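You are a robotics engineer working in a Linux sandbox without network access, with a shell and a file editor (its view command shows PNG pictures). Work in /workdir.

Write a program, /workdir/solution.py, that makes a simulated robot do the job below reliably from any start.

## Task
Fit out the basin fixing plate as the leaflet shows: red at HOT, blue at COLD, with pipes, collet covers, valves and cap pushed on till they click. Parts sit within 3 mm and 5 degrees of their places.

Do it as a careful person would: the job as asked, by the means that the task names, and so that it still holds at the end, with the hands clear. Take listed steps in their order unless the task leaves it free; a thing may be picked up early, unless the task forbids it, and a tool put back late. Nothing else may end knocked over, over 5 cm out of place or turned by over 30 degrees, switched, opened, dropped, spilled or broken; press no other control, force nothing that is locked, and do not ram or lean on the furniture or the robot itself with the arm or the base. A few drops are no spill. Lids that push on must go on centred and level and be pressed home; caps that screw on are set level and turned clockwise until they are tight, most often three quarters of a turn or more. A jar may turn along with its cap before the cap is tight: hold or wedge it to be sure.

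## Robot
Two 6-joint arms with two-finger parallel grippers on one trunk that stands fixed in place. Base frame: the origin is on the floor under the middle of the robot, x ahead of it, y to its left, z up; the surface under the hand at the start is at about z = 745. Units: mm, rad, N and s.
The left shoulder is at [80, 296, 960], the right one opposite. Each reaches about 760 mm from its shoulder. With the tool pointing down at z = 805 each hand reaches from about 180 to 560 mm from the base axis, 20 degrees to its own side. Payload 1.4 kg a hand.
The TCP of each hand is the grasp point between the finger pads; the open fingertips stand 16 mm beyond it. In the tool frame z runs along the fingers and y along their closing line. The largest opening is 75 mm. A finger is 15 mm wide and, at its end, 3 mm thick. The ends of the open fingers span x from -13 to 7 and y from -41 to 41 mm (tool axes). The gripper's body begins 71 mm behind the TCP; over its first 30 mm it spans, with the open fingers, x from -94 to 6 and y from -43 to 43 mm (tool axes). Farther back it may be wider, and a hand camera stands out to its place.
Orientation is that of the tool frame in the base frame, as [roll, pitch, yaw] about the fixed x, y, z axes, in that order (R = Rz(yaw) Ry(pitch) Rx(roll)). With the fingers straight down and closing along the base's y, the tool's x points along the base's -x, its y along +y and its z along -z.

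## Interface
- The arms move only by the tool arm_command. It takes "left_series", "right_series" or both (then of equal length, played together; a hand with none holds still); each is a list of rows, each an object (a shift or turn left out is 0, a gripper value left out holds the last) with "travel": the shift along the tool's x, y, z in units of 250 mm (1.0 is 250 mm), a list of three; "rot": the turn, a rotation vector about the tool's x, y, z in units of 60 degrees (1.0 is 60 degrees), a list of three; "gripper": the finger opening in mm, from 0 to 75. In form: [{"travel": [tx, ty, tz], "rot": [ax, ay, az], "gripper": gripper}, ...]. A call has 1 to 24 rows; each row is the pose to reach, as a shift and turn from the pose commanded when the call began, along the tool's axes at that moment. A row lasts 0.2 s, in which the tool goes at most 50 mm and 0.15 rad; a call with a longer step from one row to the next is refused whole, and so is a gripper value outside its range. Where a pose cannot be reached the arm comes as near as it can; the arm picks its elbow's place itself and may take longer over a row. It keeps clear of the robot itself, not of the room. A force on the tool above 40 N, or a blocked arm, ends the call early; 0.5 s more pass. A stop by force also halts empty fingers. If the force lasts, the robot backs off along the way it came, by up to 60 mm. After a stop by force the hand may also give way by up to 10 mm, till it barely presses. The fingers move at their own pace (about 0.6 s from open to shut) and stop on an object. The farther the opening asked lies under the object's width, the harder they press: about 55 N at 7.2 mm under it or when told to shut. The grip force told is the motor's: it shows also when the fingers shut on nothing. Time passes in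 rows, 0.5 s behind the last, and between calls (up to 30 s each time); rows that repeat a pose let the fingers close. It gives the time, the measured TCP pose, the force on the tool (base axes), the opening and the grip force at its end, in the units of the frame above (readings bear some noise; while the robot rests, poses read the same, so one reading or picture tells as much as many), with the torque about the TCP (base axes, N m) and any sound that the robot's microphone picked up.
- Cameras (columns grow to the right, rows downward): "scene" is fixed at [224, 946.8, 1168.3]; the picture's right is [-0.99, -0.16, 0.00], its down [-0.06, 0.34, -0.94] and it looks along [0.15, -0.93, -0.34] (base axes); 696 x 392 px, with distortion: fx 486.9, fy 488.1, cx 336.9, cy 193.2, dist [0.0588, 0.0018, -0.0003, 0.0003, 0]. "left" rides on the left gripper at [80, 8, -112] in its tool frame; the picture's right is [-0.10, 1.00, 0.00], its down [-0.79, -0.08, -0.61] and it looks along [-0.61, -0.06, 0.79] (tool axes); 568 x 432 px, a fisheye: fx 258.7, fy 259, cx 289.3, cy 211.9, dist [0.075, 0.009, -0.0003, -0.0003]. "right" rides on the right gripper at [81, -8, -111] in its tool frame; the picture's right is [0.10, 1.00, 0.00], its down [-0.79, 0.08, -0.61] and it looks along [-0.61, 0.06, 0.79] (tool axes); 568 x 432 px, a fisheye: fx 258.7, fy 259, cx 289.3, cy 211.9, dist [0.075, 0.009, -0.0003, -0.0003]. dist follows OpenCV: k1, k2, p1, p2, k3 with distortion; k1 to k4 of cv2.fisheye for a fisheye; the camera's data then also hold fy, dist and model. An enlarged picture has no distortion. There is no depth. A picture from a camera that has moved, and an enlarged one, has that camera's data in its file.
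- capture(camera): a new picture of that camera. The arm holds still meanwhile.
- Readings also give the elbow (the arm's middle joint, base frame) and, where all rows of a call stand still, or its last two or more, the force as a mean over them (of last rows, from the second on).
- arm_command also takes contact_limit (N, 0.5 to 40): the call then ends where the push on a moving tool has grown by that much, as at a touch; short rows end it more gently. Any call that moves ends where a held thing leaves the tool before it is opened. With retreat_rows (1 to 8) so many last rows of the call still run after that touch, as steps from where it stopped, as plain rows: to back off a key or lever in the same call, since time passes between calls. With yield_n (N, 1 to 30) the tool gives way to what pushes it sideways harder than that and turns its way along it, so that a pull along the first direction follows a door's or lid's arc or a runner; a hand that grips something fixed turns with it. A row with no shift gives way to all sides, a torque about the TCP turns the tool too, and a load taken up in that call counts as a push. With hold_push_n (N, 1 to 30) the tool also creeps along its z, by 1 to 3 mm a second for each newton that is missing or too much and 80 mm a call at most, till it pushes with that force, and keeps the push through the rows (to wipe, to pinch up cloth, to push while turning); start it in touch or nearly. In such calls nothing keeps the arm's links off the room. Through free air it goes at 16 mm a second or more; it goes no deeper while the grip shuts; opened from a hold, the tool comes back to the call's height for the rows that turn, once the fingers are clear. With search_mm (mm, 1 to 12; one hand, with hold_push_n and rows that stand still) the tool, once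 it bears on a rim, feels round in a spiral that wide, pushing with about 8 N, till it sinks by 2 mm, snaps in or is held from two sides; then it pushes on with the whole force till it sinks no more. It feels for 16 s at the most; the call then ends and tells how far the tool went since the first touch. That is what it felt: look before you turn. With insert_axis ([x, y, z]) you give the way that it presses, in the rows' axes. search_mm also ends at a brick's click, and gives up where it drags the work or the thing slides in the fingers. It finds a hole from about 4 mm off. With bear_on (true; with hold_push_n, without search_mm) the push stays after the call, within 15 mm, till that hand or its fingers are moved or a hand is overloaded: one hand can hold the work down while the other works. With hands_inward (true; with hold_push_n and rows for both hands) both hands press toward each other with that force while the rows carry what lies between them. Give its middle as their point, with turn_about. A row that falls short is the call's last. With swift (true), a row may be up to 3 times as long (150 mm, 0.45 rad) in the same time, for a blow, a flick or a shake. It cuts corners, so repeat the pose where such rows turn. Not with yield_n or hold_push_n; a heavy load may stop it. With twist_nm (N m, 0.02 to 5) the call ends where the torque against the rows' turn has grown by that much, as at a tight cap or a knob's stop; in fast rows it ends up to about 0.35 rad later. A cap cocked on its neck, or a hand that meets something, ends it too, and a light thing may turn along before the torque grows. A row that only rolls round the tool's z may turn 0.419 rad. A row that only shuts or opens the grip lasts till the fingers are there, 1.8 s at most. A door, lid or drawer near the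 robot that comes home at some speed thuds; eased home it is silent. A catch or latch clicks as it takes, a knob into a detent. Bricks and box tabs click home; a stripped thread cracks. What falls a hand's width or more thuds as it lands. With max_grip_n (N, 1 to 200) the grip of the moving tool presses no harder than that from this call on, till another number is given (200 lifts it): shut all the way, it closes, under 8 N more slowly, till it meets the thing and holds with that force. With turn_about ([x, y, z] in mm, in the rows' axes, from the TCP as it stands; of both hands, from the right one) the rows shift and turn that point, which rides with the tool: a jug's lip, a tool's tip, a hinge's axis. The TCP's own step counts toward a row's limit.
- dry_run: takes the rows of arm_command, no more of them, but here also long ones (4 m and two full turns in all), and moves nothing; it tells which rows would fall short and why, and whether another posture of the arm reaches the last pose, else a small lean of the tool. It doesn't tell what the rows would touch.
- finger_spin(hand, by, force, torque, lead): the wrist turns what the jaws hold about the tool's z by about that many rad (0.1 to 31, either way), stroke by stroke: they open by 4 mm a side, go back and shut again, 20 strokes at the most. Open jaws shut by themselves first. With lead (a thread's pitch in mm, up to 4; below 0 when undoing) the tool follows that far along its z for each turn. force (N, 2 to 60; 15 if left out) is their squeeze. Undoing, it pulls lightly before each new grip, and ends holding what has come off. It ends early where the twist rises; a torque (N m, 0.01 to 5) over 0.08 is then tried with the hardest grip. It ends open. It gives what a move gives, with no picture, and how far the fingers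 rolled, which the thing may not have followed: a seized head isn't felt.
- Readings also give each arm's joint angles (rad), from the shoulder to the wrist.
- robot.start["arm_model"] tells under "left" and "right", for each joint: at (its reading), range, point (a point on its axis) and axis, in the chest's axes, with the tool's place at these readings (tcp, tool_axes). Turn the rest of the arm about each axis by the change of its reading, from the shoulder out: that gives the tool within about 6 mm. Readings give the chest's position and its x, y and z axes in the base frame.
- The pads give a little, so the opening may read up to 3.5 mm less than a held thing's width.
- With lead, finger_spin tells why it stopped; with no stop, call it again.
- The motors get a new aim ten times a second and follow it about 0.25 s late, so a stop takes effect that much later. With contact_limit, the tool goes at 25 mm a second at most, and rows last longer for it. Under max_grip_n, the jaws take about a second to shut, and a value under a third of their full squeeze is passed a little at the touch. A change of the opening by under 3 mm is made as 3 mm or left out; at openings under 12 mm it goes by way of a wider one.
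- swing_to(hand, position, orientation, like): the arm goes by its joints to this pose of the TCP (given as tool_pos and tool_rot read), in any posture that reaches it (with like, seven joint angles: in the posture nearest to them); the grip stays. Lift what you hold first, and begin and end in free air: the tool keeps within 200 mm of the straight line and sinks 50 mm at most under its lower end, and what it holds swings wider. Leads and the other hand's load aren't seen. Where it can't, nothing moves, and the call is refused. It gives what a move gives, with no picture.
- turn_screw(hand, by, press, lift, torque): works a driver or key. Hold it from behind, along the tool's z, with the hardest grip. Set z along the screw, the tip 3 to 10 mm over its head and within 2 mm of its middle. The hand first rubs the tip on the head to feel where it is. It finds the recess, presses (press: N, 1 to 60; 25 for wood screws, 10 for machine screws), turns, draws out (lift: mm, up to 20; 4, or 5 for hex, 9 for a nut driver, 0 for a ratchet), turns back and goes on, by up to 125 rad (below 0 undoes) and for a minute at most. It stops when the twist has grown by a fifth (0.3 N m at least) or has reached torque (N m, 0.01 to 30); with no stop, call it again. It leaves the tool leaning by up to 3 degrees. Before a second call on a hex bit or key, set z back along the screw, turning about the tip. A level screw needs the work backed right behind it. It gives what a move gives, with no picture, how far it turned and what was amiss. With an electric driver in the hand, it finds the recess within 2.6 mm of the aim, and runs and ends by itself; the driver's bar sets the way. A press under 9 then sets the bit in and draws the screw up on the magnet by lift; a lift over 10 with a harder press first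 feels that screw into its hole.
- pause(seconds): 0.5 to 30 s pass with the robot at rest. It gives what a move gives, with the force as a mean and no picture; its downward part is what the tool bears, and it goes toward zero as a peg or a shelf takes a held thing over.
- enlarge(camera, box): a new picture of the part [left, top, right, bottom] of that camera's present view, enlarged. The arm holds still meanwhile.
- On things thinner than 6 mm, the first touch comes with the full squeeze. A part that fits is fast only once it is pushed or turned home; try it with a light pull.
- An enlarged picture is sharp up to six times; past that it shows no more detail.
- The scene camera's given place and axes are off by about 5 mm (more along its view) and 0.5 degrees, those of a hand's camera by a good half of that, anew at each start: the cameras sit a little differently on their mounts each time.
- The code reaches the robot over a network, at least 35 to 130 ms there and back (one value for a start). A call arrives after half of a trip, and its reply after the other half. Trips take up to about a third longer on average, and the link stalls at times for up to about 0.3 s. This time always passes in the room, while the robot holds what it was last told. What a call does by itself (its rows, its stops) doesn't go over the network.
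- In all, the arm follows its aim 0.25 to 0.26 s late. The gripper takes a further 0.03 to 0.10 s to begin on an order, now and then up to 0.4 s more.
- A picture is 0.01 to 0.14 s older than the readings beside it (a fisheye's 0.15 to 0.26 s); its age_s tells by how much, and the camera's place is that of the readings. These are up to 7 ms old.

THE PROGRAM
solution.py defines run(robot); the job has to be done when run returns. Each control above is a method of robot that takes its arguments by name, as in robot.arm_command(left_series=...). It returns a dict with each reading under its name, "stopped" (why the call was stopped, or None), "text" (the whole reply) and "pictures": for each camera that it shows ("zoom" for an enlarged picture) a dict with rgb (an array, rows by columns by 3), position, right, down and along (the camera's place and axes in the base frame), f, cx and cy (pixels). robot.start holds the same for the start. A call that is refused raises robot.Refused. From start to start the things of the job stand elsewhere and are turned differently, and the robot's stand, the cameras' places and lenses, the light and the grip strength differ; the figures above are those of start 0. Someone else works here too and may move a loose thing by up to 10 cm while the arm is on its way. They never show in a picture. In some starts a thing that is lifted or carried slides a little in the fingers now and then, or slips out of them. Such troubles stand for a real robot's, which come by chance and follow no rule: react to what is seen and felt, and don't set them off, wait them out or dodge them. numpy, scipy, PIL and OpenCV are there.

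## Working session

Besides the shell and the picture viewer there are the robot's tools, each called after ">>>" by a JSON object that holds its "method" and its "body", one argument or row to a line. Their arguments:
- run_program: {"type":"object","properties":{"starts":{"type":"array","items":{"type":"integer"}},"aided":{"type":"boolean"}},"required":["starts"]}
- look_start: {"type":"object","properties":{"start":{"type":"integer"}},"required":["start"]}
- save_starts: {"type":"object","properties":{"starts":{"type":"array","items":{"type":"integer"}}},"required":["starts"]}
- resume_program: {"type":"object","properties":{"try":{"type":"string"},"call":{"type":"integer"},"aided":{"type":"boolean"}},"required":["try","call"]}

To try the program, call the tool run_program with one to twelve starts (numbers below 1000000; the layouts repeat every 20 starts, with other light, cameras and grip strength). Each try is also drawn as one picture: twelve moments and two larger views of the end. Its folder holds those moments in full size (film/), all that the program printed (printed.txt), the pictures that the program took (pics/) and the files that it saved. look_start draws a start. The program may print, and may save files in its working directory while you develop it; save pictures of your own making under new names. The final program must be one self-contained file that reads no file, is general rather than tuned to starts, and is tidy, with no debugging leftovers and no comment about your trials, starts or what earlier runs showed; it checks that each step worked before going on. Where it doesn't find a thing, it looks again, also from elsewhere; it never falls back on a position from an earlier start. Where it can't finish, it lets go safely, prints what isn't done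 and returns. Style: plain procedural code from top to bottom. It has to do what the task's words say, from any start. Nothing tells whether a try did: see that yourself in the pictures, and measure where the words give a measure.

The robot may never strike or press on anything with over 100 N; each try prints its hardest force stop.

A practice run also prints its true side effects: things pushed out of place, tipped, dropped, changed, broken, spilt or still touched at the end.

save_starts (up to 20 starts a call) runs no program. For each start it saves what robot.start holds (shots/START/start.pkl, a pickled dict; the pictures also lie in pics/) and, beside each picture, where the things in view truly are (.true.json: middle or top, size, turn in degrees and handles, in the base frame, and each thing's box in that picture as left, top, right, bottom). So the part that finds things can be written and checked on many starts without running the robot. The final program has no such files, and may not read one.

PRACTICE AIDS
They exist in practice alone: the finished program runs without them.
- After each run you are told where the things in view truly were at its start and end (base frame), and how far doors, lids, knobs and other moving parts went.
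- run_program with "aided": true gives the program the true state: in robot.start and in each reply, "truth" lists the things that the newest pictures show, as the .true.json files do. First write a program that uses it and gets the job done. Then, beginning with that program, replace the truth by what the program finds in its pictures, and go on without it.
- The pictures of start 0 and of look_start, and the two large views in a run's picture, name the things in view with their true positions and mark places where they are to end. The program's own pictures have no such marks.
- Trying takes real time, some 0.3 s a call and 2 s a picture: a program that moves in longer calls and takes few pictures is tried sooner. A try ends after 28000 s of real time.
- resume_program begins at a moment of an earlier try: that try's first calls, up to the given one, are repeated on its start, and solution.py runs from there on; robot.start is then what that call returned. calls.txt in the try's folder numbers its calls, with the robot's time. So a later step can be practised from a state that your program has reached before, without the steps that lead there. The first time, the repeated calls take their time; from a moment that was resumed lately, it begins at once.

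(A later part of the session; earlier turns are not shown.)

```bash
cd /workdir; cat dev/src/00_head* dev/src/10_poses* dev/src/35_kit* dev/src/50_arm*
```

```text
"""Fit out the basin fixing plate as the leaflet shows."""
import cv2
import numpy as np
from scipy.linalg import block_diag
from scipy.optimize import least_squares
from scipy.sparse import coo_matrix
from scipy.sparse.csgraph import connected_components
from scipy.spatial import ConvexHull
from scipy.spatial.transform import Rotation

X, Y, Z = np.eye(3)


# ---------------------------------------------------------------- poses (4 x 4 matrices, mm)

def unit(v):
    return v / np.maximum(np.linalg.norm(v, axis=-1, keepdims=True), 1e-12)


def spin(vector):
    """Rotation matrix of a rotation vector."""
    return cv2.Rodrigues(np.asarray(vector, float))[0]


def spin_of(matrix):
    return Rotation.from_matrix(matrix).as_rotvec()


def pose(at=(0, 0, 0), axes=np.eye(3)):
    T = np.eye(4)
    T[:3, :3], T[:3, 3] = axes, at
    return T


def turn(axis, degrees):
    return pose(axes=spin(np.radians(degrees) * np.asarray(axis, float)))


def inverse(T):
    return pose(-T[:3, :3].T @ T[:3, 3], T[:3, :3].T)


def apply(T, points):
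    return np.asarray(points, float) @ T[:3, :3].T + T[:3, 3]


def shifted(T, shift):
    return pose(shift) @ T


def nudged(T, step, about):
    """T turned by step[:3] about a point and shifted by step[3:], in the base frame."""
    return pose(about + step[3:], spin(step[:3])) @ pose(-about) @ T


def between(A, B, share):
    return pose(A[:3, 3] + share * (B[:3, 3] - A[:3, 3]),
                A[:3, :3] @ spin(share * spin_of(A[:3, :3].T @ B[:3, :3])))


def angle(a, b):
    """Angle between two directions, in degrees."""
    return np.degrees(np.arccos(np.clip(unit(a) @ unit(b), -1, 1)))


def apart(A, B):
    """Distance (mm) and turn (degrees) between two poses."""
    return (np.linalg.norm(A[:3, 3] - B[:3, 3]),
            np.degrees(np.linalg.norm(spin_of(A[:3, :3].T @ B[:3, :3]))))


def heading(v):
    return np.degrees(np.arctan2(v[1], v[0]))


def aligned(a, b):
    """The least rotation that takes direction a to direction b."""
    axis = np.cross(a, b)
    if np.linalg.norm(axis) < 1e-9:
        axis = np.cross(a, X if abs(unit(a)[0]) < 0.9 else Y)
    return spin(unit(axis) * np.radians(angle(a, b)))


def cross_matrix(v):
    o = np.zeros(len(v))
    return np.stack([o, -v[:, 2], v[:, 1], v[:, 2], o, -v[:, 0], -v[:, 1], v[:, 0], o], 1).reshape(-1, 3, 3)

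# In the leaflet's order: name, kind, colour, place across the plate, height of the part's foot when it is home,
# and the height at which the foot meets what it goes into or over.
KIT = [("red pipe", "pipe", "red", PITCH, FLOOR, BRASS_TOP),
       ("blue pipe", "pipe", "blue", -PITCH, FLOOR, BRASS_TOP),
       ("red collet cover", "cover", "red", PITCH, BRASS_TOP, PIPE_TOP),
       ("blue collet cover", "cover", "blue", -PITCH, BRASS_TOP, PIPE_TOP),
       ("waste pipe", "waste", "grey", 0, FLOOR, WASTE_TOP),
       ("patch", "patch", "green", 0, BLOCK_TOP, PIPE_TOP),
       ("hot rose", "rose", "chrome", PITCH, PATCH_TOP, PIPE_TOP),
       ("cold rose", "rose", "chrome", -PITCH, PATCH_TOP, PIPE_TOP),
       ("collar", "collar", "white", 0, PATCH_TOP, WASTE_PIPE_TOP),
       ("red valve", "valve", "red", PITCH, PIPE_TOP - 20, PIPE_TOP),
       ("blue valve", "valve", "blue", -PITCH, PIPE_TOP - 20, PIPE_TOP),
       ("cap", "cap", "orange", 0, WASTE_PIPE_TOP - 17, WASTE_PIPE_TOP)]
RINGS = ("cover", "rose", "collar", "cap")
CLICKING = ("pipe", "cover", "waste", "valve", "cap")
# Across the grip (mm), the height of the grip above the foot (mm) and the weight (N).
WIDTH = dict(pipe=15, cover=30, waste=32, patch=12, rose=50, collar=56, valve=33.4, cap=41)
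GRIP_HEIGHT = dict(pipe=66, cover=0, waste=70, rose=0, collar=0, valve=54, cap=11)
WEIGHT = dict(pipe=0.1, cover=0.05, waste=0.2, patch=2.0, rose=0.2, collar=0.15, valve=1.0, cap=0.1)


def list_parts():
    for name, kind, colour, across, home, entry in KIT:
        PART[name] = dict(name=name, kind=kind, body=part_shape(kind, colour), seat=pose((0, across, home)), entry=entry,
                          pose=None, clicked=False, fitted=False)


def seat_of(part):
    return WORLD["plate"] @ part["seat"]


def furniture():
    return [(PLATE, WORLD["plate"]), (BOARD, np.eye(4)), (BENCH_TOP, np.eye(4)), (PLINTH, WORLD["base"]), *WORLD["leaflet"]]


def things(*without):
    """The furniture and all parts whose place is known, but for the given ones."""
    return furniture() + [(part["body"], part["pose"]) for part in PART.values()
                          if part["pose"] is not None and not any(part is other for other in without)]


# ---------------------------------------------------------------- the arms

JOINT_LOW = np.array([-2.583, -1.536, 0.035, -1.536, 0.035, -2.059])
JOINT_HIGH = np.array([3.019, 2.059, 3.054, 1.536, 3.107, 2.059])
UPPER_ARM, FOREARM, WRIST = 264.0, np.array([245.0, 0, 60]), 74.0
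TOOL_OFFSET = np.array([44.0, 0, 166.3])
TOOL_AXES = np.array([[0, 0, 1.0], [0, 1, 0], [-1, 0, 0]])
STIFFNESS = np.array([80, 80, 80, 10, 10, 10.0])
TRAIL = np.array([[-4, -26, -12, -11, -10, -11], [4, 18, 9, 10, 10, 11]]) / 1000
LEAST_STEP = np.array([0.002, 0.003, 0.005, 0.003, 0.003, 0.003])
SAG = np.array([0.0009, 0.0013, 0.004])
PLAY = np.array([0.0028, 0.001, 0.0002, 0.0005, 0.002, 0.0007])
ERROR_SPREAD = np.r_[[0.04] * 6, [0.001] * 3, [0.0005] * 6, [0.004] * 3, [4.0] * 3, [0.005] * 3, [1.5] * 3]

WORLD = {}
ARM = {}
PART = {}
#D TRACE = []


class Trouble(Exception):
    """A step did not work out."""


def tool_axes(azimuth, tilt):
    """The tool pointing down, leaned by tilt so that it points toward the azimuth, the camera behind it."""
    return (turn(Z, azimuth) @ turn(Y, 180 - tilt))[:3, :3]


def chain(hand, q):
    """Points of the shoulder, elbow, forearm's end and wrist, and the tool's pose, in the robot's frame."""
    side = SIDE[hand]
    R = spin(-side * q[0] * Z)
    shoulder = np.array([60, 300 * side, 960]) + 20 * R[:, 0]
    elbow = shoulder + R @ spin(q[1] * Y) @ (UPPER_ARM * Z)
    R = R @ spin((q[1] + q[2] - np.pi / 2) * Y)
    end = elbow + R @ FOREARM
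    R = R @ spin(q[3] * Y)
    wrist = end + WRIST * R[:, 0]
    R = R @ spin(side * (q[4] - np.pi / 2) * Z) @ TOOL_AXES @ spin(-side * q[5] * Z)
    return np.array([shoulder, elbow, end, wrist]), pose(wrist + R @ TOOL_OFFSET, R)


def joints_for(hand, T):
    """Joint angles for a tool pose in the robot's frame, or for many; NaN where the pose is too far."""
    side = SIDE[hand]
    x, y, z = np.moveaxis(T[..., :3, 3] - T[..., :3, :3] @ TOOL_OFFSET - (60, 300 * side, 960), -1, 0)
    swing = np.arctan2(y, x)
    cos, sin = np.cos(swing)[..., None], np.sin(swing)[..., None]
    ahead, across, above = cos * T[..., 0, :3] + sin * T[..., 1, :3], cos * T[..., 1, :3] - sin * T[..., 0, :3], T[..., 2, :3]
    pitch, yaw = np.arctan2(-above[..., 2], ahead[..., 2]), np.arcsin(across[..., 2].clip(-1, 1))
    below = -np.sin(pitch)[..., None] * ahead - np.cos(pitch)[..., None] * above
    out, up = np.hypot(x, y) - 20 - WRIST * np.cos(pitch), z + WRIST * np.sin(pitch)
    fore = np.linalg.norm(FOREARM)
    cosine = (out ** 2 + up ** 2 - UPPER_ARM ** 2 - fore ** 2) / (2 * UPPER_ARM * fore)
    bend = np.where(abs(cosine) <= 1, np.arccos(cosine.clip(-1, 1)), np.nan)
    shoulder = np.arctan2(out, up) - np.arctan2(fore * np.sin(bend), UPPER_ARM + fore * np.cos(bend))
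    elbow = bend + np.arctan2(FOREARM[2], FOREARM[0])
    return np.stack([-side * swing, shoulder, elbow, pitch - shoulder - elbow + np.pi / 2,
                     np.pi / 2 + side * yaw, side * np.arctan2(below[..., 1], below[..., 0])], -1)


def joint_error(hand, q, lean, error):
    """True minus read joint angles: offsets, sag under the arm's weight and play against the last move."""
    points, T = chain(hand, q)
    weights = np.vstack([(points[:-1] + points[1:]) / 2, apply(T, (-44, 0, -100))])
    outward = np.array([np.cos(q[0]), -SIDE[hand] * np.sin(q[0]), 0])
    load = [((weights[j:] - points[j]) @ outward) @ np.array([14, 10, 4.5, 10])[j:] / 1000 for j in range(3)]
    return error[:6] + np.r_[0, (SAG + error[6:9]) * load, 0, 0] - (PLAY + error[9:15]) * lean


def true_base(hand, error):
    return WORLD["base"] @ nudged(np.eye(4), error[21:27], np.array([60, 300 * SIDE[hand], 900]))


def true_tool(hand, q, lean, error):
    return true_base(hand, error) @ chain(hand, q + joint_error(hand, q, lean, error))[1]


def true_mount(hand, error):
    return pose(error[18:21]) @ ARM[hand]["mount"] @ pose(axes=spin(error[15:18]))


def tool(hand):
    """Where the tool truly is, in the work frame."""
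    arm = ARM[hand]
    return true_tool(hand, arm["q"], arm["lean"], arm["error"])


def motor_angles(hand, T):
    """The readings at which the tool is truly at T, with the joints in the middle of their play."""
    error = ARM[hand]["error"]
    q = joints_for(hand, inverse(true_base(hand, error)) @ T)
    return q if np.isnan(q).any() else q - joint_error(hand, q - error[:6], 0, error)


def posture(hand):
    """The present joint angles without their play."""
    return ARM[hand]["q"] - PLAY * ARM[hand]["lean"]


def motion_matrix(hand, q, point):
    """How each joint turns the tool (first three rows) and shifts a point of it (last three), in the work frame."""
    T = true_tool(hand, q, 0, ARM[hand]["error"])
    steps = [true_tool(hand, q + 1e-4 * joint, 0, ARM[hand]["error"]) @ inverse(T) for joint in np.eye(6)]
    return np.array([np.r_[spin_of(S[:3, :3]), apply(S, point) - point] for S in steps]).T / 1e-4


def ease(q):
    """How far (rad) joint angles stay from the joints' ends and from a stretched elbow."""
    return np.nan_to_num(np.minimum(np.minimum(q - JOINT_LOW, JOINT_HIGH - q).min(-1), (q[..., 2] - 0.45) / 2), nan=-1.0)


def read_pose(reply, hand):
    return pose(reply[hand + "_tool_pos"], Rotation.from_euler("xyz", reply[hand + "_tool_rot"]).as_matrix())


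def take_readings(reply):
    for hand, arm in ARM.items():
        q = joints_for(hand, read_pose(reply, hand))
        if np.isnan(q).any():
            q = np.delete(reply[hand + "_joint angles"], 2)
        arm["lean"] = np.clip(arm["lean"] + (q - arm["q"]) / np.maximum(PLAY, 0.001), -1, 1)
        arm.update(q=q, opening=reply[hand + "_gripper_width"], force=np.array(reply[hand + "_contact_force"]),
                   torque=np.array(reply[hand + "_ft_torque"]))
    return reply


def wake(robot):
    scene = robot.start["pictures"]["scene"]
    WORLD.update(base=np.eye(4), plate=np.eye(4), leaflet=[], scene=dict(lens_of(scene), T=camera_pose(scene)), clicks=0)
    for hand in SIDE:
        T, picture = read_pose(robot.start, hand), robot.start["pictures"][hand]
        ARM[hand] = dict(q=joints_for(hand, T), lean=np.zeros(6), aim=T, trail=TRAIL.copy(),
                         error=np.zeros(len(ERROR_SPREAD)), part=None, held=None, load=0.0, astray=False, cast=np.zeros(2),
                         mount=inverse(T) @ camera_pose(picture), lens=lens_of(picture))
    take_readings(robot.start)


def send(robot, hand, aims, grip=None):
    """Plays commanded tool poses (robot's frame); tells whether they ran to their end."""
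    arm = ARM[hand]
    steps = []
    for aim in aims:
        last = steps[-1] if steps else arm["aim"]
        distance, degrees = apart(last, aim)
        count = int(max(distance / 48, degrees / 8.3)) + 1
        steps += [between(last, aim, (k + 1) / count) for k in range(count)]
    for first in range(0, len(steps), 24):
        moves = [inverse(arm["aim"]) @ T for T in steps[first:first + 24]]
        rows = [{"travel": (T[:3, 3] / 250).tolist(), "rot": (spin_of(T[:3, :3]) * 3 / np.pi).tolist()} for T in moves]
        if grip is not None:
            rows[0]["gripper"] = float(grip)
        reply = take_readings(robot.arm_command(**{hand + "_series": rows}))
        arm["aim"] = steps[first:first + 24][-1]
        WORLD["clicks"] += any(word in line for line in reply["text"].splitlines() if "heard" in line for word in ("snap", "click"))
        if reply["stopped"] or "out of reach" in reply["text"]:
            arm.update(aim=chain(hand, arm["q"] + arm["trail"].mean(0))[1], astray=True)
            return False
    return True


def regain_aim(robot, hand):
    """After a stop the commanded pose is known only roughly; in free air this sets it anew."""
    arm = ARM[hand]
    try:
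        take_readings(robot.swing_to(hand=hand, position=arm["aim"][:3, 3].tolist(), like=np.insert(arm["q"], 2, 0).tolist(),
                                     orientation=Rotation.from_matrix(arm["aim"][:3, :3]).as_euler("xyz").tolist()))
        arm["astray"] = False
    except robot.Refused:
        pass


def give(hand, q, force, point=np.zeros(3)):
    """How far the joints' aims have to lie beyond q for a point of the tool to push with a force (N, work frame)."""
    T = true_tool(hand, q, 0, ARM[hand]["error"])
    return motion_matrix(hand, q, apply(T, point))[3:].T @ force / 1000 / STIFFNESS


def follow(robot, hand, path, rest=4, grip=None, free=True):
    """Takes the joints through a list of postures, aiming ahead of each joint by what its friction, play and load take.

    After a move through free air it notes how far each joint trailed in the direction in which it went.
    """
    arm = ARM[hand]
    start = last = posture(hand)
    centre = apply(arm["held"], arm["part"]["body"]["middle"]) if arm["part"] else np.zeros(3)
    sag = [give(hand, q, arm["load"] * Z, centre) if arm["load"] else 0 for q in [start, *path]]
    way, aims, middle = np.zeros(6), [], arm["trail"].mean(0)
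    lag = np.nan_to_num(joints_for(hand, arm["aim"]) - arm["q"] - sag[0])
    still = arm["q"] + middle + 0.6 * (lag.clip(*arm["trail"]) - middle)
    for q, extra in zip(path, sag[1:]):
        moving = abs(q - last) > 0.0015
        way, last = np.where(moving, np.sign(q - last), way), np.where(moving, q, last)
        aims.append(chain(hand, np.where(way == 0, still, q + way * PLAY + np.where(way < 0, *arm["trail"])) + extra)[1])
    #D before = arm["q"], lag
    done = send(robot, hand, aims + aims[-1:] * rest, grip)
    #D TRACE.append(dict(n=_ST['n'], hand=hand, start=before[0], lag0=before[1], want=path[-1] - start, way=way, q=arm["q"], aim=joints_for(hand, aims[-1]), miss=path[-1] - posture(hand), trail=arm["trail"].copy(), force=arm["force"], done=done, free=free, rest=rest, rows=len(path), part=arm["part"] and arm["part"]["kind"], unit=give(hand, path[-1], Z, centre), load=arm["load"]))
    if done:
        went = way * (posture(hand) - start) > 0.0015
        arm["lean"] = np.where(went & (abs(path[-1] - start) > 0.02), way, arm["lean"])
        if free and rest:
            miss = (path[-1] - posture(hand)).clip(-0.03, 0.03)
            arm["trail"] = arm["trail"] + np.array([way < 0, way > 0]) * np.where(went, 0.5 * miss, 0.6 * miss + way * LEAST_STEP / 2)
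    if arm["part"] and arm["opening"] < WIDTH[arm["part"]["kind"]] - 7:
        raise Trouble(f"the {arm['part']['name']} slipped out of the fingers")
    return done


def glide(robot, hand, T, pace=8.0, **options):
    """Moves the tool on a straight line, by about pace mm a row."""
    start = tool(hand)
    distance, degrees = apart(start, T)
    count = int(max(distance, 4 * degrees) / pace) + 1
    path = [motor_angles(hand, between(start, T, (k + 1) / count)) for k in range(count)]
    if np.isnan(path).any():
        raise Trouble("a place is out of reach")
    return follow(robot, hand, path, **options)


def settle(robot, hand, T, point, within=0.5, height=1.0, degrees=1.0, tries=10):
    """Brings a point that the tool carries to where it is with the tool at T, moving as few joints as will do.

    Joints that stick or jump are used less from then on, and the limits widen from try to try.
    """
    weight, doubt = np.r_[[57.3 / degrees] * 3, 1 / within, 1 / within, 1 / height], LEAST_STEP / 2
    for attempt in range(tries + 1):
        off = T @ inverse(tool(hand))
        miss = weight * np.r_[spin_of(off[:3, :3]), point - apply(inverse(off), point)]
        #D log('      settle', attempt, miss / weight * np.repeat([57.3, 1], 3))
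        near = max(np.linalg.norm(miss[:3]), np.linalg.norm(miss[3:5]), abs(miss[5])) < 1 + attempt / 12
        if near or attempt == tries:
            return near
        motion = weight[:, None] * motion_matrix(hand, posture(hand), point)
        plans = []
        for chosen in np.array(np.meshgrid(*[(0, 1)] * 6)).reshape(6, -1).T[1:]:
            step = np.linalg.lstsq(motion * chosen, miss, rcond=None)[0] * chosen
            step = np.sign(step) * np.maximum(abs(step), LEAST_STEP)
            plans.append((((miss - motion @ step) ** 2).sum() + ((motion * chosen * doubt) ** 2).sum(), step))
        step = min(plans, key=lambda plan: plan[0])[1]
        aim = posture(hand) + step
        follow(robot, hand, [aim], rest=4)
        doubt = np.where(step == 0, doubt, np.sqrt(0.7 * doubt ** 2 + 0.3 * (aim - posture(hand)) ** 2))


def joint_line(start, end, step=0.09):
    count = int(abs(end - start).max() / step) + 1
    shares = np.sin(np.linspace(0, np.pi / 2, int(count * 1.3) + 2)[1:]) ** 2
    return [start + share * (end - start) for share in shares]


def snap(robot, camera, point=None, radius=None):
    """A picture of a camera; with a point, an enlarged one of the ball of that radius round it."""
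    arm = ARM.get(camera)
    if point is None:
        picture = robot.capture(camera=camera)["pictures"][camera]
    else:
        lens = dict(arm["lens"], T=tool(camera) @ true_mount(camera, arm["error"])) if arm else WORLD["scene"]
        ball = project(lens, point + radius * unit(np.array(np.meshgrid(*[(-1.0, 0, 1)] * 3)).reshape(3, -1).T))
        size = lens["size"]
        low, high = np.clip(ball.min(0), 0, np.subtract(size, 40)), np.clip(ball.max(0), 40, size)
        picture = robot.enlarge(camera=camera, box=[int(v) for v in (*low, *high)])["pictures"]["zoom"]
    view = dict(make_view(picture, camera_pose(picture)), camera=camera)
    if not arm:
        hands = [thing for hand in ARM for thing in hand_shapes(hand, tool(hand), ARM[hand]["opening"])]
        return dict(view, T=WORLD["scene"]["T"], hand=hands)
    q = joints_for(camera, view["T"] @ inverse(arm["mount"]))
    return placed(dict(view, q=arm["q"] if np.isnan(q).any() else q, lean=arm["lean"], opening=arm["opening"]))


def placed(view):
    """Sets a view's true camera pose, and the hand that shows in it, from its readings."""
    hand = view["camera"]
    view["tool"] = true_tool(hand, view["q"], view["lean"], ARM[hand]["error"])
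    view["T"] = view["tool"] @ true_mount(hand, ARM[hand]["error"])
    view["hand"] = fingers(view["tool"], view["opening"]) + [(solid(PALM[hand]["hulls"][:2]), view["tool"])]
    return view


def fingers(T, opening):
    return [(FINGERS[side], T @ pose((0, side * opening / 2, 0))) for side in (1, -1)]


def hand_shapes(hand, T, opening):
    return fingers(T, opening) + [(PALM[hand], T)]


def held_pose(hand):
    return tool(hand) @ ARM[hand]["held"]


def hand_and_load(hand):
    arm = ARM[hand]
    return hand_shapes(hand, tool(hand), arm["opening"]) + ([(arm["part"]["body"], held_pose(hand))] if arm["part"] else [])
```

```bash
cd /workdir; cat dev/src/75_plan*
```

```text
# ---------------------------------------------------------------- planning grips and ways

TIP = 10.5
STAND_OFF = 45.0
SPINS = 24
PATCH_PITCH = 24.0
FINGER_SKIN = {side: skin(FINGERS[side], 5) for side in (1, -1)}
PALM_SKIN = {hand: skin(PALM[hand], 12) for hand in SIDE}


def hand_skin(hand, opening):
    return np.vstack([FINGER_SKIN[side] + side * opening / 2 * Y for side in (1, -1)] + [PALM_SKIN[hand]])


def room(hand, q, opening, obstacles, load=None):
    """The least gap (mm) that a posture leaves round the arm and the points it carries; less counts the farther from the tips."""
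    T, links = true_tool(hand, q, 0, ARM[hand]["error"]), apply(WORLD["base"], chain(hand, q)[0][1:])
    points = hand_skin(hand, opening) if load is None else np.vstack([hand_skin(hand, opening), load])
    gaps = clearance(apply(T, points), obstacles, 32) - 0.03 * (np.linalg.norm(points * (1, 0, 1) - TIP * Z, axis=1) - 15).clip(0)
    arm = np.vstack([np.linspace(links[0], links[1], 8), np.linspace(links[1], links[2], 3)])
    return min(gaps.min(), clearance(arm, obstacles, 70).min() - 38)


def travel(robot, hand, goal, grip=None):
    """Takes the arm by its joints to a posture or a tool pose, over whatever is in the way."""
    arm, obstacles = ARM[hand], things() + hand_and_load(OTHER[hand])
    start, goal = posture(hand), goal if goal.ndim == 1 else motor_angles(hand, goal)
    if ease(goal) < 0:
        raise Trouble("a place is out of reach")
    load = apply(arm["held"], skin(arm["part"]["body"], 8)) if arm["part"] else None
    opening = max(arm["opening"], grip or 0)
    ends = [room(hand, q, opening, obstacles, load) for q in (start, goal)]

    def spare(corners):
        least = 99.0
        for a, b in zip(corners, corners[1:]):
            for q in np.linspace(a, b, int(abs(b - a).max() / 0.05) + 2)[1:]:
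                wanted = min(18, *(0.7 * gap + 40 * abs(q - end).max() for gap, end in zip(ends, (start, goal))))
                least = min(least, room(hand, q, opening, obstacles, load) - wanted)
                if least < -10:
                    return least
        return least

    def raised(q, by):
        return np.clip(q - by * np.array([0, 1, -0.25 * (by > 0.2), 0, 0, 0]), JOINT_LOW + 0.05, JOINT_HIGH - 0.05)

    rises = sorted(((a, b) for a in (0, 0.15, 0.3, 0.5, 0.8) for b in (0, 0.15, 0.3, 0.5, 0.8)), key=sum)
    best, most = None, -10
    for a, b in rises:
        corners = [start] + [raised(q, by) for q, by in ((start, a), (goal, b)) if by] + [goal]
        gap = spare(corners)
        if gap > most:
            best, most = corners, gap
        if gap >= 0:
            break
    #D log('   travel', hand, (a, b), most, np.array(ends))
    if best is None:
        raise Trouble("no way is free for the arm")
    if not follow(robot, hand, [q for a, b in zip(best, best[1:]) for q in joint_line(a, b)], grip=grip):
        raise Trouble("the arm was stopped on its way")


def grasps(kind):
    """Tool poses in a part's frame. Round parts are taken across, at each lean from SPINS sides; the patch by a long edge."""
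    if kind == "patch":
        return np.array([turn(Z, side) @ pose((-39, along, 6)) @ turn(Z, slant) @ turn(Y, 90) @ turn(Z, roll)
                         for side in (0, 180) for along in range(-75, 76, 15) for slant in range(-40, 41, 10) for roll in (90, -90)])
    result = []
    for lean in np.arange(-30, 46, 7.5) if kind in RINGS else np.arange(-127.5, 128, 7.5):
        height = max(GRIP_HEIGHT[kind], 1.6 + 5.5 * np.cos(np.radians(lean)) + 6.2 * abs(np.sin(np.radians(lean))))
        result += [pose(height * Z, tool_axes(360 * k / SPINS, lean)) @ pose(-TIP * Z) for k in range(SPINS)]
    return np.array(result)


def is_low_patch(part, T):
    return part["kind"] == "patch" and T[2, 3] < BLOCK_TOP - 10


def tipped(T, grasp, edge):
    """The patch at T with its gripped side turned up about the near (-1) or the far (1) lower edge."""
    side = -np.sign(grasp[0, 3])
    return T @ pose(45 * edge * side * X) @ turn(Y, side * PATCH_PITCH) @ pose(-45 * edge * side * X)


def reach_pose(part, T, grasp):
    """The tool's pose for taking a part at T. For a low patch it is pitched, with the lower finger just under the edge."""
    return tipped(T, grasp, -1) @ pose(7 * Z) @ grasp if is_low_patch(part, T) else T @ grasp


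def opening_for(part, taking):
    return min(WIDTH[part["kind"]] + (20 if taking else 12), 75)


def rise_for(part, T):
    """How far a part at T has to be lifted straight up to be free."""
    if on_its_axis(part, T):
        return max(part["entry"] - T[2, 3], 0) + 30
    return 50.0 if part["kind"] == "patch" else 42.0


def on_its_axis(part, T):
    local = inverse(seat_of(part)) @ T
    return np.hypot(*local[:2, 3]) < 4 and local[2, 2] > 0.98 and -4 < local[2, 3] < part["entry"] - part["seat"][2, 3] - 1


def grip_room(hand, part, T, grasp, taking, obstacles):
    """The room to spare (mm) for coming to a part at T, and for lifting it from there; below zero if there is none."""
    at, opening, spare = reach_pose(part, T, grasp), opening_for(part, taking), 4.0
    shut = tipped(T, grasp, 1) @ grasp if is_low_patch(part, T) else at
    itself, margin = ([], 1.5) if part["kind"] == "patch" else ([(part["body"], T)], 3.5)
    coming = [(at, 0.7), (shifted(at, 3 * Z), margin)] + [(at @ pose(-back * Z), margin) for back in (15, 30, STAND_OFF)]
    checks = [(place, wanted, opening, itself) for place, wanted in coming]
    checks += [(shifted(shut, share * rise_for(part, T) * Z), 3.5, WIDTH[part["kind"]], []) for share in (0.33, 0.66, 1)]
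    for k, (place, wanted, width, more) in enumerate(checks):
        q = motor_angles(hand, place)
        gap = room(hand, q, width, obstacles + more) - wanted if ease(q) > 0.04 else -1
        if gap < 0:
            return gap
        spare = min(spare, gap) if 0 < k < len(coming) else spare
    return spare


def free_spots(part, avoid):
    """Level places in front of the robot with nothing near them."""
    grid = apply(WORLD["base"], np.c_[np.mgrid[270:500:20, -440:441:20].reshape(2, -1).T, np.zeros(12 * 45)])
    others, spots = things(part), []
    inward = np.minimum(140 - abs(grid[:, 0] + 20), 440 - abs(grid[:, 1]))
    grid[:, 2] = np.where(inward > 0, 0, BENCH)
    tall = [(solid(body["hulls"][1:]), T) if body is BOARD else (body, T) for body, T in others if body is not BENCH_TOP]
    gap = np.minimum(clearance(grid + 6 * Z, tall, 110), np.linalg.norm(grid[:, None, :2] - avoid[:, :2], axis=2).min(1))
    level = abs(inward) > (24 if part["body"]["radius"] < 30 else 36)
    for k in np.argsort(-gap):
        if level[k] and gap[k] > 52 and all(np.linalg.norm(grid[k] - other) > 55 for other in spots):
            spots.append(grid[k])
    return spots[:36]


def stopovers(part, avoid):
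    """Poses in which a part can be set down on its way: each with whether it may be turned about its axis, and a cost."""
    kind, result = part["kind"], []
    lying = [turn(Y, 85) @ turn(Z, roll) for roll in (90, -90)] if kind == "valve" else [turn(Y, 90)]
    for spot_at in free_spots(part, avoid) if kind != "patch" else ():
        if kind != "pipe":
            result.append((pose(spot_at), True, 0.0))
        if kind not in RINGS and part["pose"][2, 2] < 0.7:
            for T in (turn(Z, yaw) @ rest for yaw in range(0, 360, 30) for rest in lying):
                result.append((shifted(T, spot_at - apply(T, part["body"]["middle"]) * (1, 1, 0) - lowest(part["body"], T) * Z), False, 1.0))
    return result


def grip_costs(part, T, options):
    """For each hand and grasp of a part at T, a cost by the arm's posture; infinite where it cannot be."""
    tools = np.array([reach_pose(part, T, grasp) for grasp in options]) if part["kind"] == "patch" else T @ options
    outline = np.array([(-94, 0, -58, 1), (97, 0, -112, 1), (0, 43, -71, 1), (0, -43, -71, 1)], float)
    above = (tools[:, 2] @ outline.T).min(1) > BENCH
    costs = np.full((2, len(options)), np.inf)
    for k, hand in enumerate(SIDE):
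        error = ARM[hand]["error"]
        q = joints_for(hand, inverse(true_base(hand, error)) @ tools[above]) - error[:6]
        cost = 4 * (0.35 - ease(q)).clip(0) + 0.3 * (q[:, 4] - np.pi / 2) ** 2 + 0.05 * q[:, 5] ** 2
        costs[k, above] = np.where(ease(q) > 0.07 + 0.02 * WEIGHT[part["kind"]], cost, np.inf)
    closing_slope, tilt = abs(tools[:, 2, 1]), np.arccos(-tools[:, 2, 2].clip(-1, 1))
    return costs + (0 if part["kind"] == "patch" else 3 * closing_slope ** 2 + 0.5 * tilt ** 2)


def plan(part, obstacles, avoid=None):
    """The first leg (hand, grasp, where to) of the cheapest way to get a part to its seat, or None.

    With points to avoid, the goal is any free spot away from them. The legs between go by stopovers.
    """
    kind, options = part["kind"], grasps(part["kind"])
    seats = [(seat_of(part) @ turn(Z, yaw), kind not in ("valve", "patch"), 0.0) for yaw in ((0, 180) if kind == "patch" else (0,))]
    between_legs = [] if on_its_axis(part, part["pose"]) else stopovers(part, np.full((1, 3), 1e4) if avoid is None else avoid)
    places = [(part["pose"], False, 0.0)] + (seats if avoid is None else []) + between_legs
    last_goal = len(seats) if avoid is None else len(places) - 1
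    costs = np.stack([grip_costs(part, T, options) + extra for T, _, extra in places], 1)
    lean = np.degrees(np.arccos(-options[:, 2, 2].clip(-1, 1)))
    if kind == "patch":
        costs[:, 0] += (options[:, 1, 3] / 60) ** 2 + 2 * options[:, 1, 2] ** 2
    elif avoid is None and kind in CLICKING:
        costs[:, 1] += (lean / 45) ** 2 + np.where(lean > 46, 4 if kind != "valve" and between_legs else np.inf, 0)
    index = np.arange(len(options))
    nodes = [(p, k) for p, (_, round_, _) in enumerate(places) for k in range(SPINS if round_ else 1)]
    place = np.array([p for p, _ in nodes])
    grasp = np.array([index - index % SPINS + (index + k) % SPINS if k else index for _, k in nodes])
    goals, checked = (place > 0) & (place <= last_goal), np.zeros(costs.shape, bool)

    def check(h, p, g):
        if not checked[h, p, g] and np.isfinite(costs[h, p, g]):
            spare = grip_room(list(SIDE)[h], part, places[p][0], options[g], p == 0 or p > last_goal, obstacles)
            costs[h, p, g] += np.inf if spare < 0 else 0.3 * (4 - spare)
        checked[h, p, g] = True

    for h, p, g in np.argwhere(np.isfinite(costs[:, :1 + len(seats) * (avoid is None)])):
        check(h, p, g)
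    for _ in range(150):
        table = costs[:, place[:, None], grasp]
        to_go = np.where(goals, 0, np.inf)
        for _ in range(3):
            holding = (table + to_go[:, None])[:, 1:].min(1)
            to_go = np.where(goals, 0, 3 + (table + holding[:, None]).min((0, 2)))
        if not np.isfinite(to_go[0]):
            return None
        node, legs = 0, []
        while not goals[node]:
            h, g = np.unravel_index((table[:, node] + holding).argmin(), holding.shape)
            after = 1 + (table[h, 1:, g] + to_go[1:]).argmin()
            legs, node = legs + [(h, g, node, after)], after
        steps = [(h, place[n], grasp[n, g]) for h, g, *ends in legs for n in ends]
        if all(checked[step] for step in steps):
            break
        for step in steps:
            check(*step)
    h, g, _, after = legs[0]
    #D log('plan', part['name'], to_go[0], [(list(SIDE)[h], round(lean[g] * np.sign(options[g, 2, 0] * -1 + 1e-9)), 'seat' if goals[b] and avoid is None else (places[place[b]][0][:3, 3].round().astype(int).tolist(), round(angle(places[place[b]][0][:3, 2], Z)))) for h, g, a, b in legs], 'spots', len(places))
    return list(SIDE)[h], options[g], places[place[after]][0] @ turn(Z, 360 * nodes[after][1] / SPINS)


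def plan_handover(part, obstacles):
    """A way for the patch from one hand to the other: hand, grasp, the place in the air, the other's grasp and the seat."""
    options = grasps("patch")
    off_centre = (options[:, 1, 3] / 90) ** 2 + options[:, 1, 2] ** 2
    seats = [seat_of(part) @ turn(Z, yaw) for yaw in (0, 180)]

    def usable(T, taking):
        costs = grip_costs(part, T, options) + off_centre
        for h, g in np.argwhere(np.isfinite(costs)):
            spare = grip_room(list(SIDE)[h], part, T, options[g], taking, obstacles)
            costs[h, g] += np.inf if spare < 0 else 0.3 * (4 - spare)
        return costs

    taking, placing = usable(part["pose"], True), np.array([usable(seat, False) for seat in seats])
    places = [WORLD["base"] @ pose((x, y, 1010)) @ turn(Z, yaw) for x in (500, 550) for y in (-80, 0, 80) for yaw in range(0, 360, 30)]
    holding = np.array([grip_costs(part, T, options) for T in places])
    ways = []
    for h, hand in enumerate(SIDE):
        first, second = (np.flatnonzero(np.isfinite(costs)) for costs in (taking[h], placing[:, 1 - h].min(0)))
        air = holding[:, h, first, None] + holding[:, 1 - h, None, second]
        total = air.min(0) + taking[h, first, None] + placing[:, 1 - h, second].min(0)
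        ways += [(total[a, b], hand, first[a], second[b], air[:, a, b].argmin()) for a, b in np.argwhere(np.isfinite(total))]
    for _, hand, first, second, place in sorted(ways):
        other, T = OTHER[hand], places[place]
        if all(clearance(apply(options[second] @ pose(-coming * Z), hand_skin(other, 50)),
                         hand_shapes(hand, options[first] @ pose(-leaving * Z), 50)).min() > 15
               for coming, leaving in ((0, 0), (STAND_OFF, 0), (0, STAND_OFF))):
            if min(grip_room(who, part, T, options[g], True, obstacles) for who, g in ((hand, first), (other, second))) >= 0:
                #D log('handover plan', _, hand, options[first][:3, 3], options[first][:3, 2], options[second][:3, 3], options[second][:3, 2], show(T), heading(T[:3, 0]))
                return hand, options[first], T, options[second], seats[placing[:, list(SIDE).index(other), second].argmin()]
    return None
```

```bash
cd /workdir; cat dev/src/80_skills* dev/src/90_job*
```

```text
# ---------------------------------------------------------------- looking at parts

def look_twice(robot, hand, point, radius):
    """Enlarged pictures from the hand and, across its view, from the scene camera."""
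    return [snap(robot, camera, point, radius) for camera in [hand] + ["scene"] * int(WORLD["scene"]["sure"])]


def look_at_plate(robot, hand, point, radius, part, T):
    """Both pictures of a part at the plate, in the frame of the arm's readings, and the move from the work frame to that one."""
    views, shift = look_twice(robot, hand, point, radius), np.eye(4)
    patch = PART["patch"]
    body, at = (patch["body"], patch["pose"]) if patch["fitted"] and part is not patch else (PLATE, WORLD["plate"])
    others = [thing for thing in things(part) if thing[0] is not body] + [(part["body"], T)]
    hold = near_pose(body, at, (0.15, 0.15, 0.15), (1, 1, 0.7))
    new, found = fit_pose(body, at, views[:1], others, (2, 1.4, 1, 0.7, 0.5, 0.35, 0.3), hold)
    if found > 0.25:
        shift = new @ inverse(at)
    #D log('  anchor', found, apply(shift, point) - point)
    return [dict(view, T=shift @ view["T"]) if view["camera"] == "scene" else view for view in views], shift


def confirm(robot, hand, part):
    """Takes a close look at a part; tells whether it still lies about where it was seen, and notes just where."""
    body, T, others = part["body"], part["pose"], things(part)
    point, radius = apply(T, body["middle"]), body["radius"] + 15
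    upright = T[2, 2] > 1 - 1e-9
    views = [snap(robot, hand, point, radius)] if upright else look_twice(robot, hand, point, radius)
    lean, height = (1, 0.3) if upright else (5, 1.5)
    T = fit_pose(body, T, views, others, (4, 3, 2, 2, 1.4), near_pose(body, T, (lean, lean, 15), (8, 8, height)))[0]
    T, found = best_variant(part, T, views, others, (lean, lean, 10), (5, 5, height))
    colours = colour_match(views, body, T)[0]
    #D log('  confirm', part['name'], found, colours, show(T), 'moved', np.array(apart(T, part['pose']))); jpgs('confirm', views, [(body, T)])
    if found < 0.3 or colours < 0.25:
        return False
    if part["kind"] not in ("valve", "patch"):
        T = pose(T[:3, 3], aligned(part["pose"][:3, 2], T[:3, 2]) @ part["pose"][:3, :3])
    part["pose"] = laid_flat(part, T)
    return True


def viewpoints(hand, point):
    """Postures from which the hand's camera shows a point from well above and from different sides."""
    result, obstacles = [], things()
    outward = heading(point - apply(WORLD["base"], (60, 300 * SIDE[hand], 0)))
    for swing in (0, 45, -45):
        for tilt in (-10, 10, 30, 50):
            T = pose(point, tool_axes(outward + swing, tilt))
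            q = motor_angles(hand, shifted(T, 60 * Z) @ pose((-25, 0, -80)))
            if ease(q) > 0.1 and room(hand, q, 75, obstacles) > 25:
                result.append(q)
                break
    return result


def search(robot, part, near=None):
    """Finds a part anew: first round a point, then with both hands all over the bench."""
    part["pose"], views = None, []
    hands = sorted(SIDE, key=lambda hand: 0 if near is None else -SIDE[hand] * apply(inverse(WORLD["base"]), near)[1])
    rounds = [] if near is None else [(hands[0], viewpoints(hands[0], near))]
    rounds += [(hand, look_postures(hand, shift)[first::2]) for first, shift in ((0, (0, 0, 40)), (1, (-20, 0, 40))) for hand in hands]
    for hand, postures in rounds:
        park_other(robot, hand)
        for q in postures:
            if room(hand, q, 75, things()) > 20:
                travel(robot, hand, q, grip=75)
                views.append(snap(robot, hand))
        if views:
            #D dump('search_%d' % _ST['n'], dict(views=views, name=part['name'])); save_state('search')
            spot_all([part], views)
        if part["pose"] is not None:
            return
    raise Trouble(f"the {part['name']} was not found")


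def find_in_hand(hand, views):
    """Notes how the part lies in the fingers now; it may have slid."""
    arm, at = ARM[hand], tool(hand)
    body, T, flat = arm["part"]["body"], at @ arm["held"], arm["part"]["kind"] == "patch"
    axes = at[:3, :3] if flat else np.c_[np.cross(at[:3, 1], T[:3, 2]), at[:3, 1], T[:3, 2]]

    def fit(start):
        hold = near_pose(body, start, (2.5, 6, 2.5) if flat else (1, 6, 6), (4, 2 if flat else 0.7, 4), axes)
        return fit_pose(body, start, views, things(), (3, 2, 1.4, 1, 0.7, 0.5, 0.35, 0.3), hold)

    slides = [nudged(T, np.r_[np.radians(swing) * axes[:, 1], axes @ (out, 0, down)], apply(at, TIP * Z))
              for swing in (-16, -8, 0, 8, 16) for out in (-4, 0, 4) for down in (-8, -4, 0, 4)]
    likeliest = max(slides, key=lambda start: edge_evidence(views, body, start, [], 1.2))
    fits = [fit(T), fit(likeliest)]
    new, found = fits[1] if fits[1][1] > fits[0][1] + 0.03 else fits[0]
    #D log('  in hand', [round(float(f[1]), 2) for f in fits], 'shift', axes.T @ (new[:3, 3] - T[:3, 3]), 'turn', axes.T @ np.degrees(spin_of(new[:3, :3] @ T[:3, :3].T)))
    if found < 0.25:
        raise Trouble(f"the {arm['part']['name']} is not as expected in the fingers")
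    arm["held"] = inverse(at) @ new


def find_seat(part, goal, views, shift, carried):
    """The seat as these views show it, by the pipe that the part goes on or else by the plate."""
    below = [other for other in PART.values() if other["kind"] in ("pipe", "waste") and other["fitted"]
             and other["seat"][1, 3] == part["seat"][1, 3] and part["kind"] != "patch"]
    body, T, lean = (below[0]["body"], below[0]["pose"], 0.5) if below else (PLATE, WORLD["plate"], 0.15)
    others = [(other, shift @ at) for other, at in things() if other is not body] + [carried]
    hold = near_pose(body, shift @ T, (lean, lean, 0.15), (1, 1, 0.7))
    new, found = fit_pose(body, shift @ T, views, others, (1.4, 1, 0.7, 0.5, 0.35, 0.3), hold)
    #D log('  seat', found, show(new), 'moved', new[:3, 3] - (shift @ T)[:3, 3]); jpgs('hover', views, [(body, new), carried])
    if not below:
        return new @ inverse(T) @ goal
    return pose(apply(new, (goal[2, 3] - FLOOR) * Z), aligned(goal[:3, 2], new[:3, 2]) @ goal[:3, :3])


def is_home(robot, hand, part):
    """Looks where a part has come to lie, and tells whether that is its seat."""
    body, T = part["body"], part["pose"]
    views, shift = look_at_plate(robot, hand, apply(T, body["middle"]), max(body["radius"] + 15, 55), part, T)
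    others = [(other, shift @ at) for other, at in things(part)]
    T, found = fit_pose(body, T, views, others, (3, 2, 1.4, 1, 0.7, 0.5, 0.35, 0.3), near_pose(body, T, (2, 2, 5), (1.5, 1.5, 3)))
    part["pose"], local = inverse(shift) @ T if found > 0.25 else None, inverse(shift @ seat_of(part)) @ T
    twist = abs(heading(local[:3, 0])) if part["kind"] == "valve" else 0
    #D log('  home?', part['name'], found, show(local), 'twist', heading(local[:3, 0])); jpgs('home', views, [(body, T)] + others[:1] + others[4 + len(WORLD['leaflet']):])
    return found > 0.25 and np.linalg.norm(local[:3, 3]) < 2.8 and angle(local[:3, 2], Z) < 4 and twist < 4


# ---------------------------------------------------------------- handling parts

HOVER = 12.0
TRIALS = [(0, 0), (0, 0), (0, 0), (1.2, 0), (-1.2, 0), (0, 1.2), (0, -1.2), (0, 0)]


def park_other(robot, hand):
    if abs(posture(OTHER[hand]) - PARKED).max() > 0.15:
        travel(robot, OTHER[hand], PARKED)


def set_fingers(robot, hand, opening):
    send(robot, hand, [ARM[hand]["aim"]], grip=opening)


def as_gripped(part, held):
    """A part's pose in the tool's axes once the fingers have drawn it between their faces."""
    axis = held[:3, 2]
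    wanted = np.sign(axis[1]) * Y if part["kind"] == "patch" else unit(axis * (1, 0, 1))
    held = nudged(held, np.r_[spin_of(aligned(axis, wanted)), 0, 0, 0], TIP * Z)
    return shifted(held, -apply(held, 6 * Z)[1] * Y)


def take(robot, hand, part, grasp):
    """Grips a part. Returns False, with the hand empty, if it lies otherwise than was planned for."""
    arm, planned = ARM[hand], reach_pose(part, part["pose"], grasp)
    park_other(robot, hand)
    travel(robot, hand, planned @ pose(-STAND_OFF * Z), grip=opening_for(part, True))
    if not confirm(robot, hand, part):
        search(robot, part, apply(part["pose"], part["body"]["middle"]))
        return False
    target = reach_pose(part, part["pose"], grasp)
    if max(apart(planned, target)) > 15 or grip_room(hand, part, part["pose"], grasp, True, things(part)) < -0.7:
        return False
    tips = apply(target, TIP * Z)
    glide(robot, hand, target @ pose(-16 * Z))
    settle(robot, hand, target @ pose(-16 * Z), tips - 16 * target[:3, 2], 2.5, 2.5, 3, tries=3)
    glide(robot, hand, shifted(target, 0.7 * Z), pace=4)
    settle(robot, hand, target, tips, 1.3, 0.8, 2, tries=6)
    held = inverse(tool(hand)) @ part["pose"]
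    #D log('  at grasp', (inverse(target) @ tool(hand) @ pose(TIP * Z))[:3, 3] - TIP * Z, apart(target, tool(hand))[1], arm['force'])
    if is_low_patch(part, part["pose"]):
        glide(robot, hand, tipped(part["pose"], grasp, 1) @ grasp, pace=3, free=False)
        held = inverse(grasp)
    set_fingers(robot, hand, 0)
    if not -5 < arm["opening"] - WIDTH[part["kind"]] < 2:
        #D log('  bad grip', arm['opening'])
        near = apply(part["pose"], part["body"]["middle"])
        let_go(robot, hand, opening_for(part, True))
        search(robot, part, near)
        return False
    arm.update(part=part, held=as_gripped(part, held), load=WEIGHT[part["kind"]])
    part["pose"] = None
    #D status('gripped', hand)
    return True


def let_go(robot, hand, opening):
    """Opens the fingers and draws them back; a part that they held is taken to stay where it is."""
    arm = ARM[hand]
    if arm["part"]:
        arm["part"]["pose"] = tool(hand) @ arm["held"]
    arm.update(part=None, held=None, load=0.0)
    set_fingers(robot, hand, opening)
    glide(robot, hand, tool(hand) @ pose(-STAND_OFF * Z), pace=6, free=False)
    if arm["astray"]:
        regain_aim(robot, hand)


def lift(robot, hand):
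    glide(robot, hand, shifted(tool(hand), rise_for(ARM[hand]["part"], held_pose(hand)) * Z), pace=6, free=False)
    #D status('lifted', hand)


def carry_over(robot, hand, goal):
    """Brings the part in the hand above its goal."""
    travel(robot, hand, shifted(goal, rise_for(ARM[hand]["part"], goal) * Z) @ inverse(ARM[hand]["held"]))


def hand_over(robot, hand, grasp):
    """The other hand takes the patch from this one."""
    giver, other = ARM[hand], OTHER[hand]
    part = giver["part"]
    find_in_hand(hand, look_twice(robot, hand, apply(held_pose(hand), part["body"]["middle"]), part["body"]["radius"] + 15))
    target = held_pose(hand) @ grasp
    travel(robot, other, target @ pose(-STAND_OFF * Z), grip=50)
    glide(robot, other, target, pace=5)
    settle(robot, other, target, target[:3, 3], 2, 2, 1.5, tries=5)
    held = inverse(tool(other)) @ held_pose(hand)
    set_fingers(robot, other, 0)
    #D log('  second grip', ARM[other]['opening'], (inverse(target) @ tool(other))[:3, 3], ARM[other]['force'])
    if not -5 < ARM[other]["opening"] - WIDTH["patch"] < 2:
        let_go(robot, other, 50)
        raise Trouble("the second hand missed the patch")
    ARM[other].update(part=part, held=as_gripped(part, held), load=giver["load"])
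    giver.update(part=None, held=None, load=0.0)
    follow(robot, other, [posture(other)], free=False)
    follow(robot, hand, [posture(hand)], grip=50, free=False)
    let_go(robot, hand, 50)
    #D status('handed', other)
    park_other(robot, other)


def set_down(robot, hand, goal):
    """Puts the part in the hand down at a stopover."""
    arm = ARM[hand]
    part = arm["part"]
    middle = apply(goal, part["body"]["middle"])
    find_in_hand(hand, look_twice(robot, hand, apply(tool(hand) @ arm["held"], part["body"]["middle"]), part["body"]["radius"] + 15))
    above = shifted(goal, 4 * Z) @ inverse(arm["held"])
    glide(robot, hand, above, pace=6)
    settle(robot, hand, above, middle + 4 * Z, 4, 1.5, 1, tries=5)
    for _ in range(3):
        gap = lowest(part["body"], tool(hand) @ arm["held"]) - lowest(part["body"], goal)
        if gap > 0.3:
            glide(robot, hand, shifted(tool(hand), -(gap + 1) * Z), pace=2, free=False)
    #D status('set down', hand)
    let_go(robot, hand, opening_for(part, True))
    part["pose"] = shifted(goal, (apply(part["pose"], part["body"]["middle"]) - middle) * (1, 1, 0))


def press(robot, hand, forces, depth=-np.inf):
    """Pushes the part in the hand straight down with each force (N) in turn, till it clicks or sinks to a depth; then eases off."""
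    arm, clicks = ARM[hand], WORLD["clicks"]
    middle = arm["trail"].mean(0)
    easy = arm["q"] + middle
    for force in forces:
        aim = chain(hand, easy + give(hand, posture(hand), -force * Z, arm["held"][:3, 3]))[1]
        done = send(robot, hand, [between(arm["aim"], aim, share) for share in (0.33, 0.66, 1, 1, 1, 1)])
        #D status('press %d' % force, hand)
        if WORLD["clicks"] > clicks or held_pose(hand)[2, 3] < depth or not done:
            break
    send(robot, hand, [between(arm["aim"], chain(hand, arm["q"] + middle)[1], share) for share in (0.33, 0.66, 1, 1, 1)])
    #D status('eased', hand)


def thread(robot, hand, goal, entry, hover):
    """Starts the part in the hand into or over what it meets with its foot at that height; returns its seat as seen."""
    arm = ARM[hand]
    part, up = arm["part"], entry - goal[2, 3]
    body, degrees = part["body"], 0.5 if part["kind"] == "patch" else 2.0
    for trial, offset in enumerate(TRIALS):
        above = goal @ pose((up + hover) * Z)
        glide(robot, hand, above @ inverse(arm["held"]), pace=5, free=not trial)
        settle(robot, hand, above @ inverse(arm["held"]), above[:3, 3], 2, 2, degrees, tries=4)
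        point = apply(goal, (up + body["middle"][2]) * Z)
        views, shift = look_at_plate(robot, hand, point, max(body["radius"] + 15, 55), part, held_pose(hand))
        find_in_hand(hand, views)
        seat = find_seat(part, goal, views, shift, (body, held_pose(hand)))
        mouth = apply(seat, up * Z)
        stroke = motion_matrix(hand, posture(hand), mouth)[3:, 1]
        start = mouth + 3.5 * stroke / stroke[2] + (*offset, 0)
        settled = settle(robot, hand, pose(start, seat[:3, :3]) @ inverse(arm["held"]), start, 0.55, 1.5, degrees)
        #D log('  settled', settled, held_pose(hand)[:3, 3] - start)
        step = (held_pose(hand)[2, 3] - mouth[2] + 8) / -stroke[2] * np.eye(6)[1]
        follow(robot, hand, [posture(hand) + step * share for share in np.linspace(0.2, 1, 5)], free=False)
        #D log('  stroke', trial, held_pose(hand)[:3, 3] - mouth); status('stroke', hand)
        if held_pose(hand)[2, 3] > mouth[2] - 5:
            press(robot, hand, [6, 9], mouth[2] - 6)
        went = held_pose(hand)[:3, 3] - mouth
        if went[2] < -5 and np.hypot(*went[:2]) < 4.5:
            return seat
        glide(robot, hand, shifted(tool(hand), (hover - went[2]) * Z), pace=4, free=False)
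    raise Trouble(f"the {part['name']} does not go on")


def push_home(robot, hand, seat):
    """Slides the part in the hand down to its seat, presses it home and lets go."""
    arm, clicks = ARM[hand], WORLD["clicks"]
    part = arm["part"]
    for _ in range(4):
        glide(robot, hand, shifted(seat, -1 * Z) @ inverse(arm["held"]), pace=4, free=False)
        #D status('down', hand)
        if held_pose(hand)[2, 3] < seat[2, 3] + (3.5 if part["kind"] in CLICKING else 1):
            break
        press(robot, hand, [6])
    if part["kind"] in CLICKING and WORLD["clicks"] == clicks:
        press(robot, hand, [10, 16, 22, 28, 34])
    part["clicked"] = part["clicked"] or WORLD["clicks"] > clicks
    let_go(robot, hand, opening_for(part, False))


# ---------------------------------------------------------------- the job

def make_room(robot, part):
    """Moves aside a loose part that keeps the hand from this one."""
    loose = [other for other in PART.values() if other is not part and not other["fitted"] and other["pose"] is not None]
    leg = plan(part, things(part, *loose))
    if leg is None:
        raise Trouble(f"no grip was found for the {part['name']}")
    hand, grasp, _ = leg
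    at = reach_pose(part, part["pose"], grasp)
    way = np.vstack([apply(at @ pose(-back * Z), PALM_SKIN[hand]) for back in (-70, 0, STAND_OFF)])
    for other in sorted(loose, key=lambda other: grip_room(hand, part, part["pose"], grasp, True, [(other["body"], other["pose"])])):
        leg = plan(other, things(other), avoid=way[way[:, 2] < 90])
        if leg is not None:
            if take(robot, leg[0], other, leg[1]):
                lift(robot, leg[0])
                carry_over(robot, leg[0], leg[2])
                set_down(robot, leg[0], leg[2])
            return
    raise Trouble(f"the {part['name']} cannot be got at")


def advance(robot, part):
    """Takes a part one leg of its way to its seat."""
    if part["pose"] is None:
        search(robot, part)
    leg = plan(part, things(part))
    if leg is None and part["kind"] == "patch":
        leg = plan_handover(part, things(part))
    if leg is None:
        return make_room(robot, part)
    hand, grasp, goal, *onward = leg
    started = on_its_axis(part, part["pose"])
    if not take(robot, hand, part, grasp):
        return
    if started:
        now = held_pose(hand)
        seat = goal if part["kind"] in ("valve", "patch") else pose(goal[:3, 3], aligned(now[:3, 2], Z) @ now[:3, :3])
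    else:
        lift(robot, hand)
        if onward:
            travel(robot, hand, goal @ inverse(ARM[hand]["held"]))
            hand_over(robot, hand, onward[0])
            hand, goal = OTHER[hand], onward[1]
        carry_over(robot, hand, goal)
        if not on_its_axis(part, goal):
            return set_down(robot, hand, goal)
        #D save_state('over ' + part['name'])
        seat = thread(robot, hand, goal, part["entry"], HOVER)
        if part["kind"] == "patch":
            seat = thread(robot, hand, goal, PIN_TOP, 5)
    push_home(robot, hand, seat)
    part["fitted"] = is_home(robot, hand, part) and (part["clicked"] or part["kind"] not in CLICKING)


def fit_all(robot):
    for part in PART.values():
        for _ in range(8):
            if not part["fitted"]:
                #D save_state(part['name'])
                advance(robot, part)
        #D log('====', part['name'], part['fitted'])
        if not part["fitted"]:
            raise Trouble(f"the {part['name']} could not be fitted")


def run(robot):
    wake(robot)
    list_parts()
    survey(robot)
    fit_all(robot)
```

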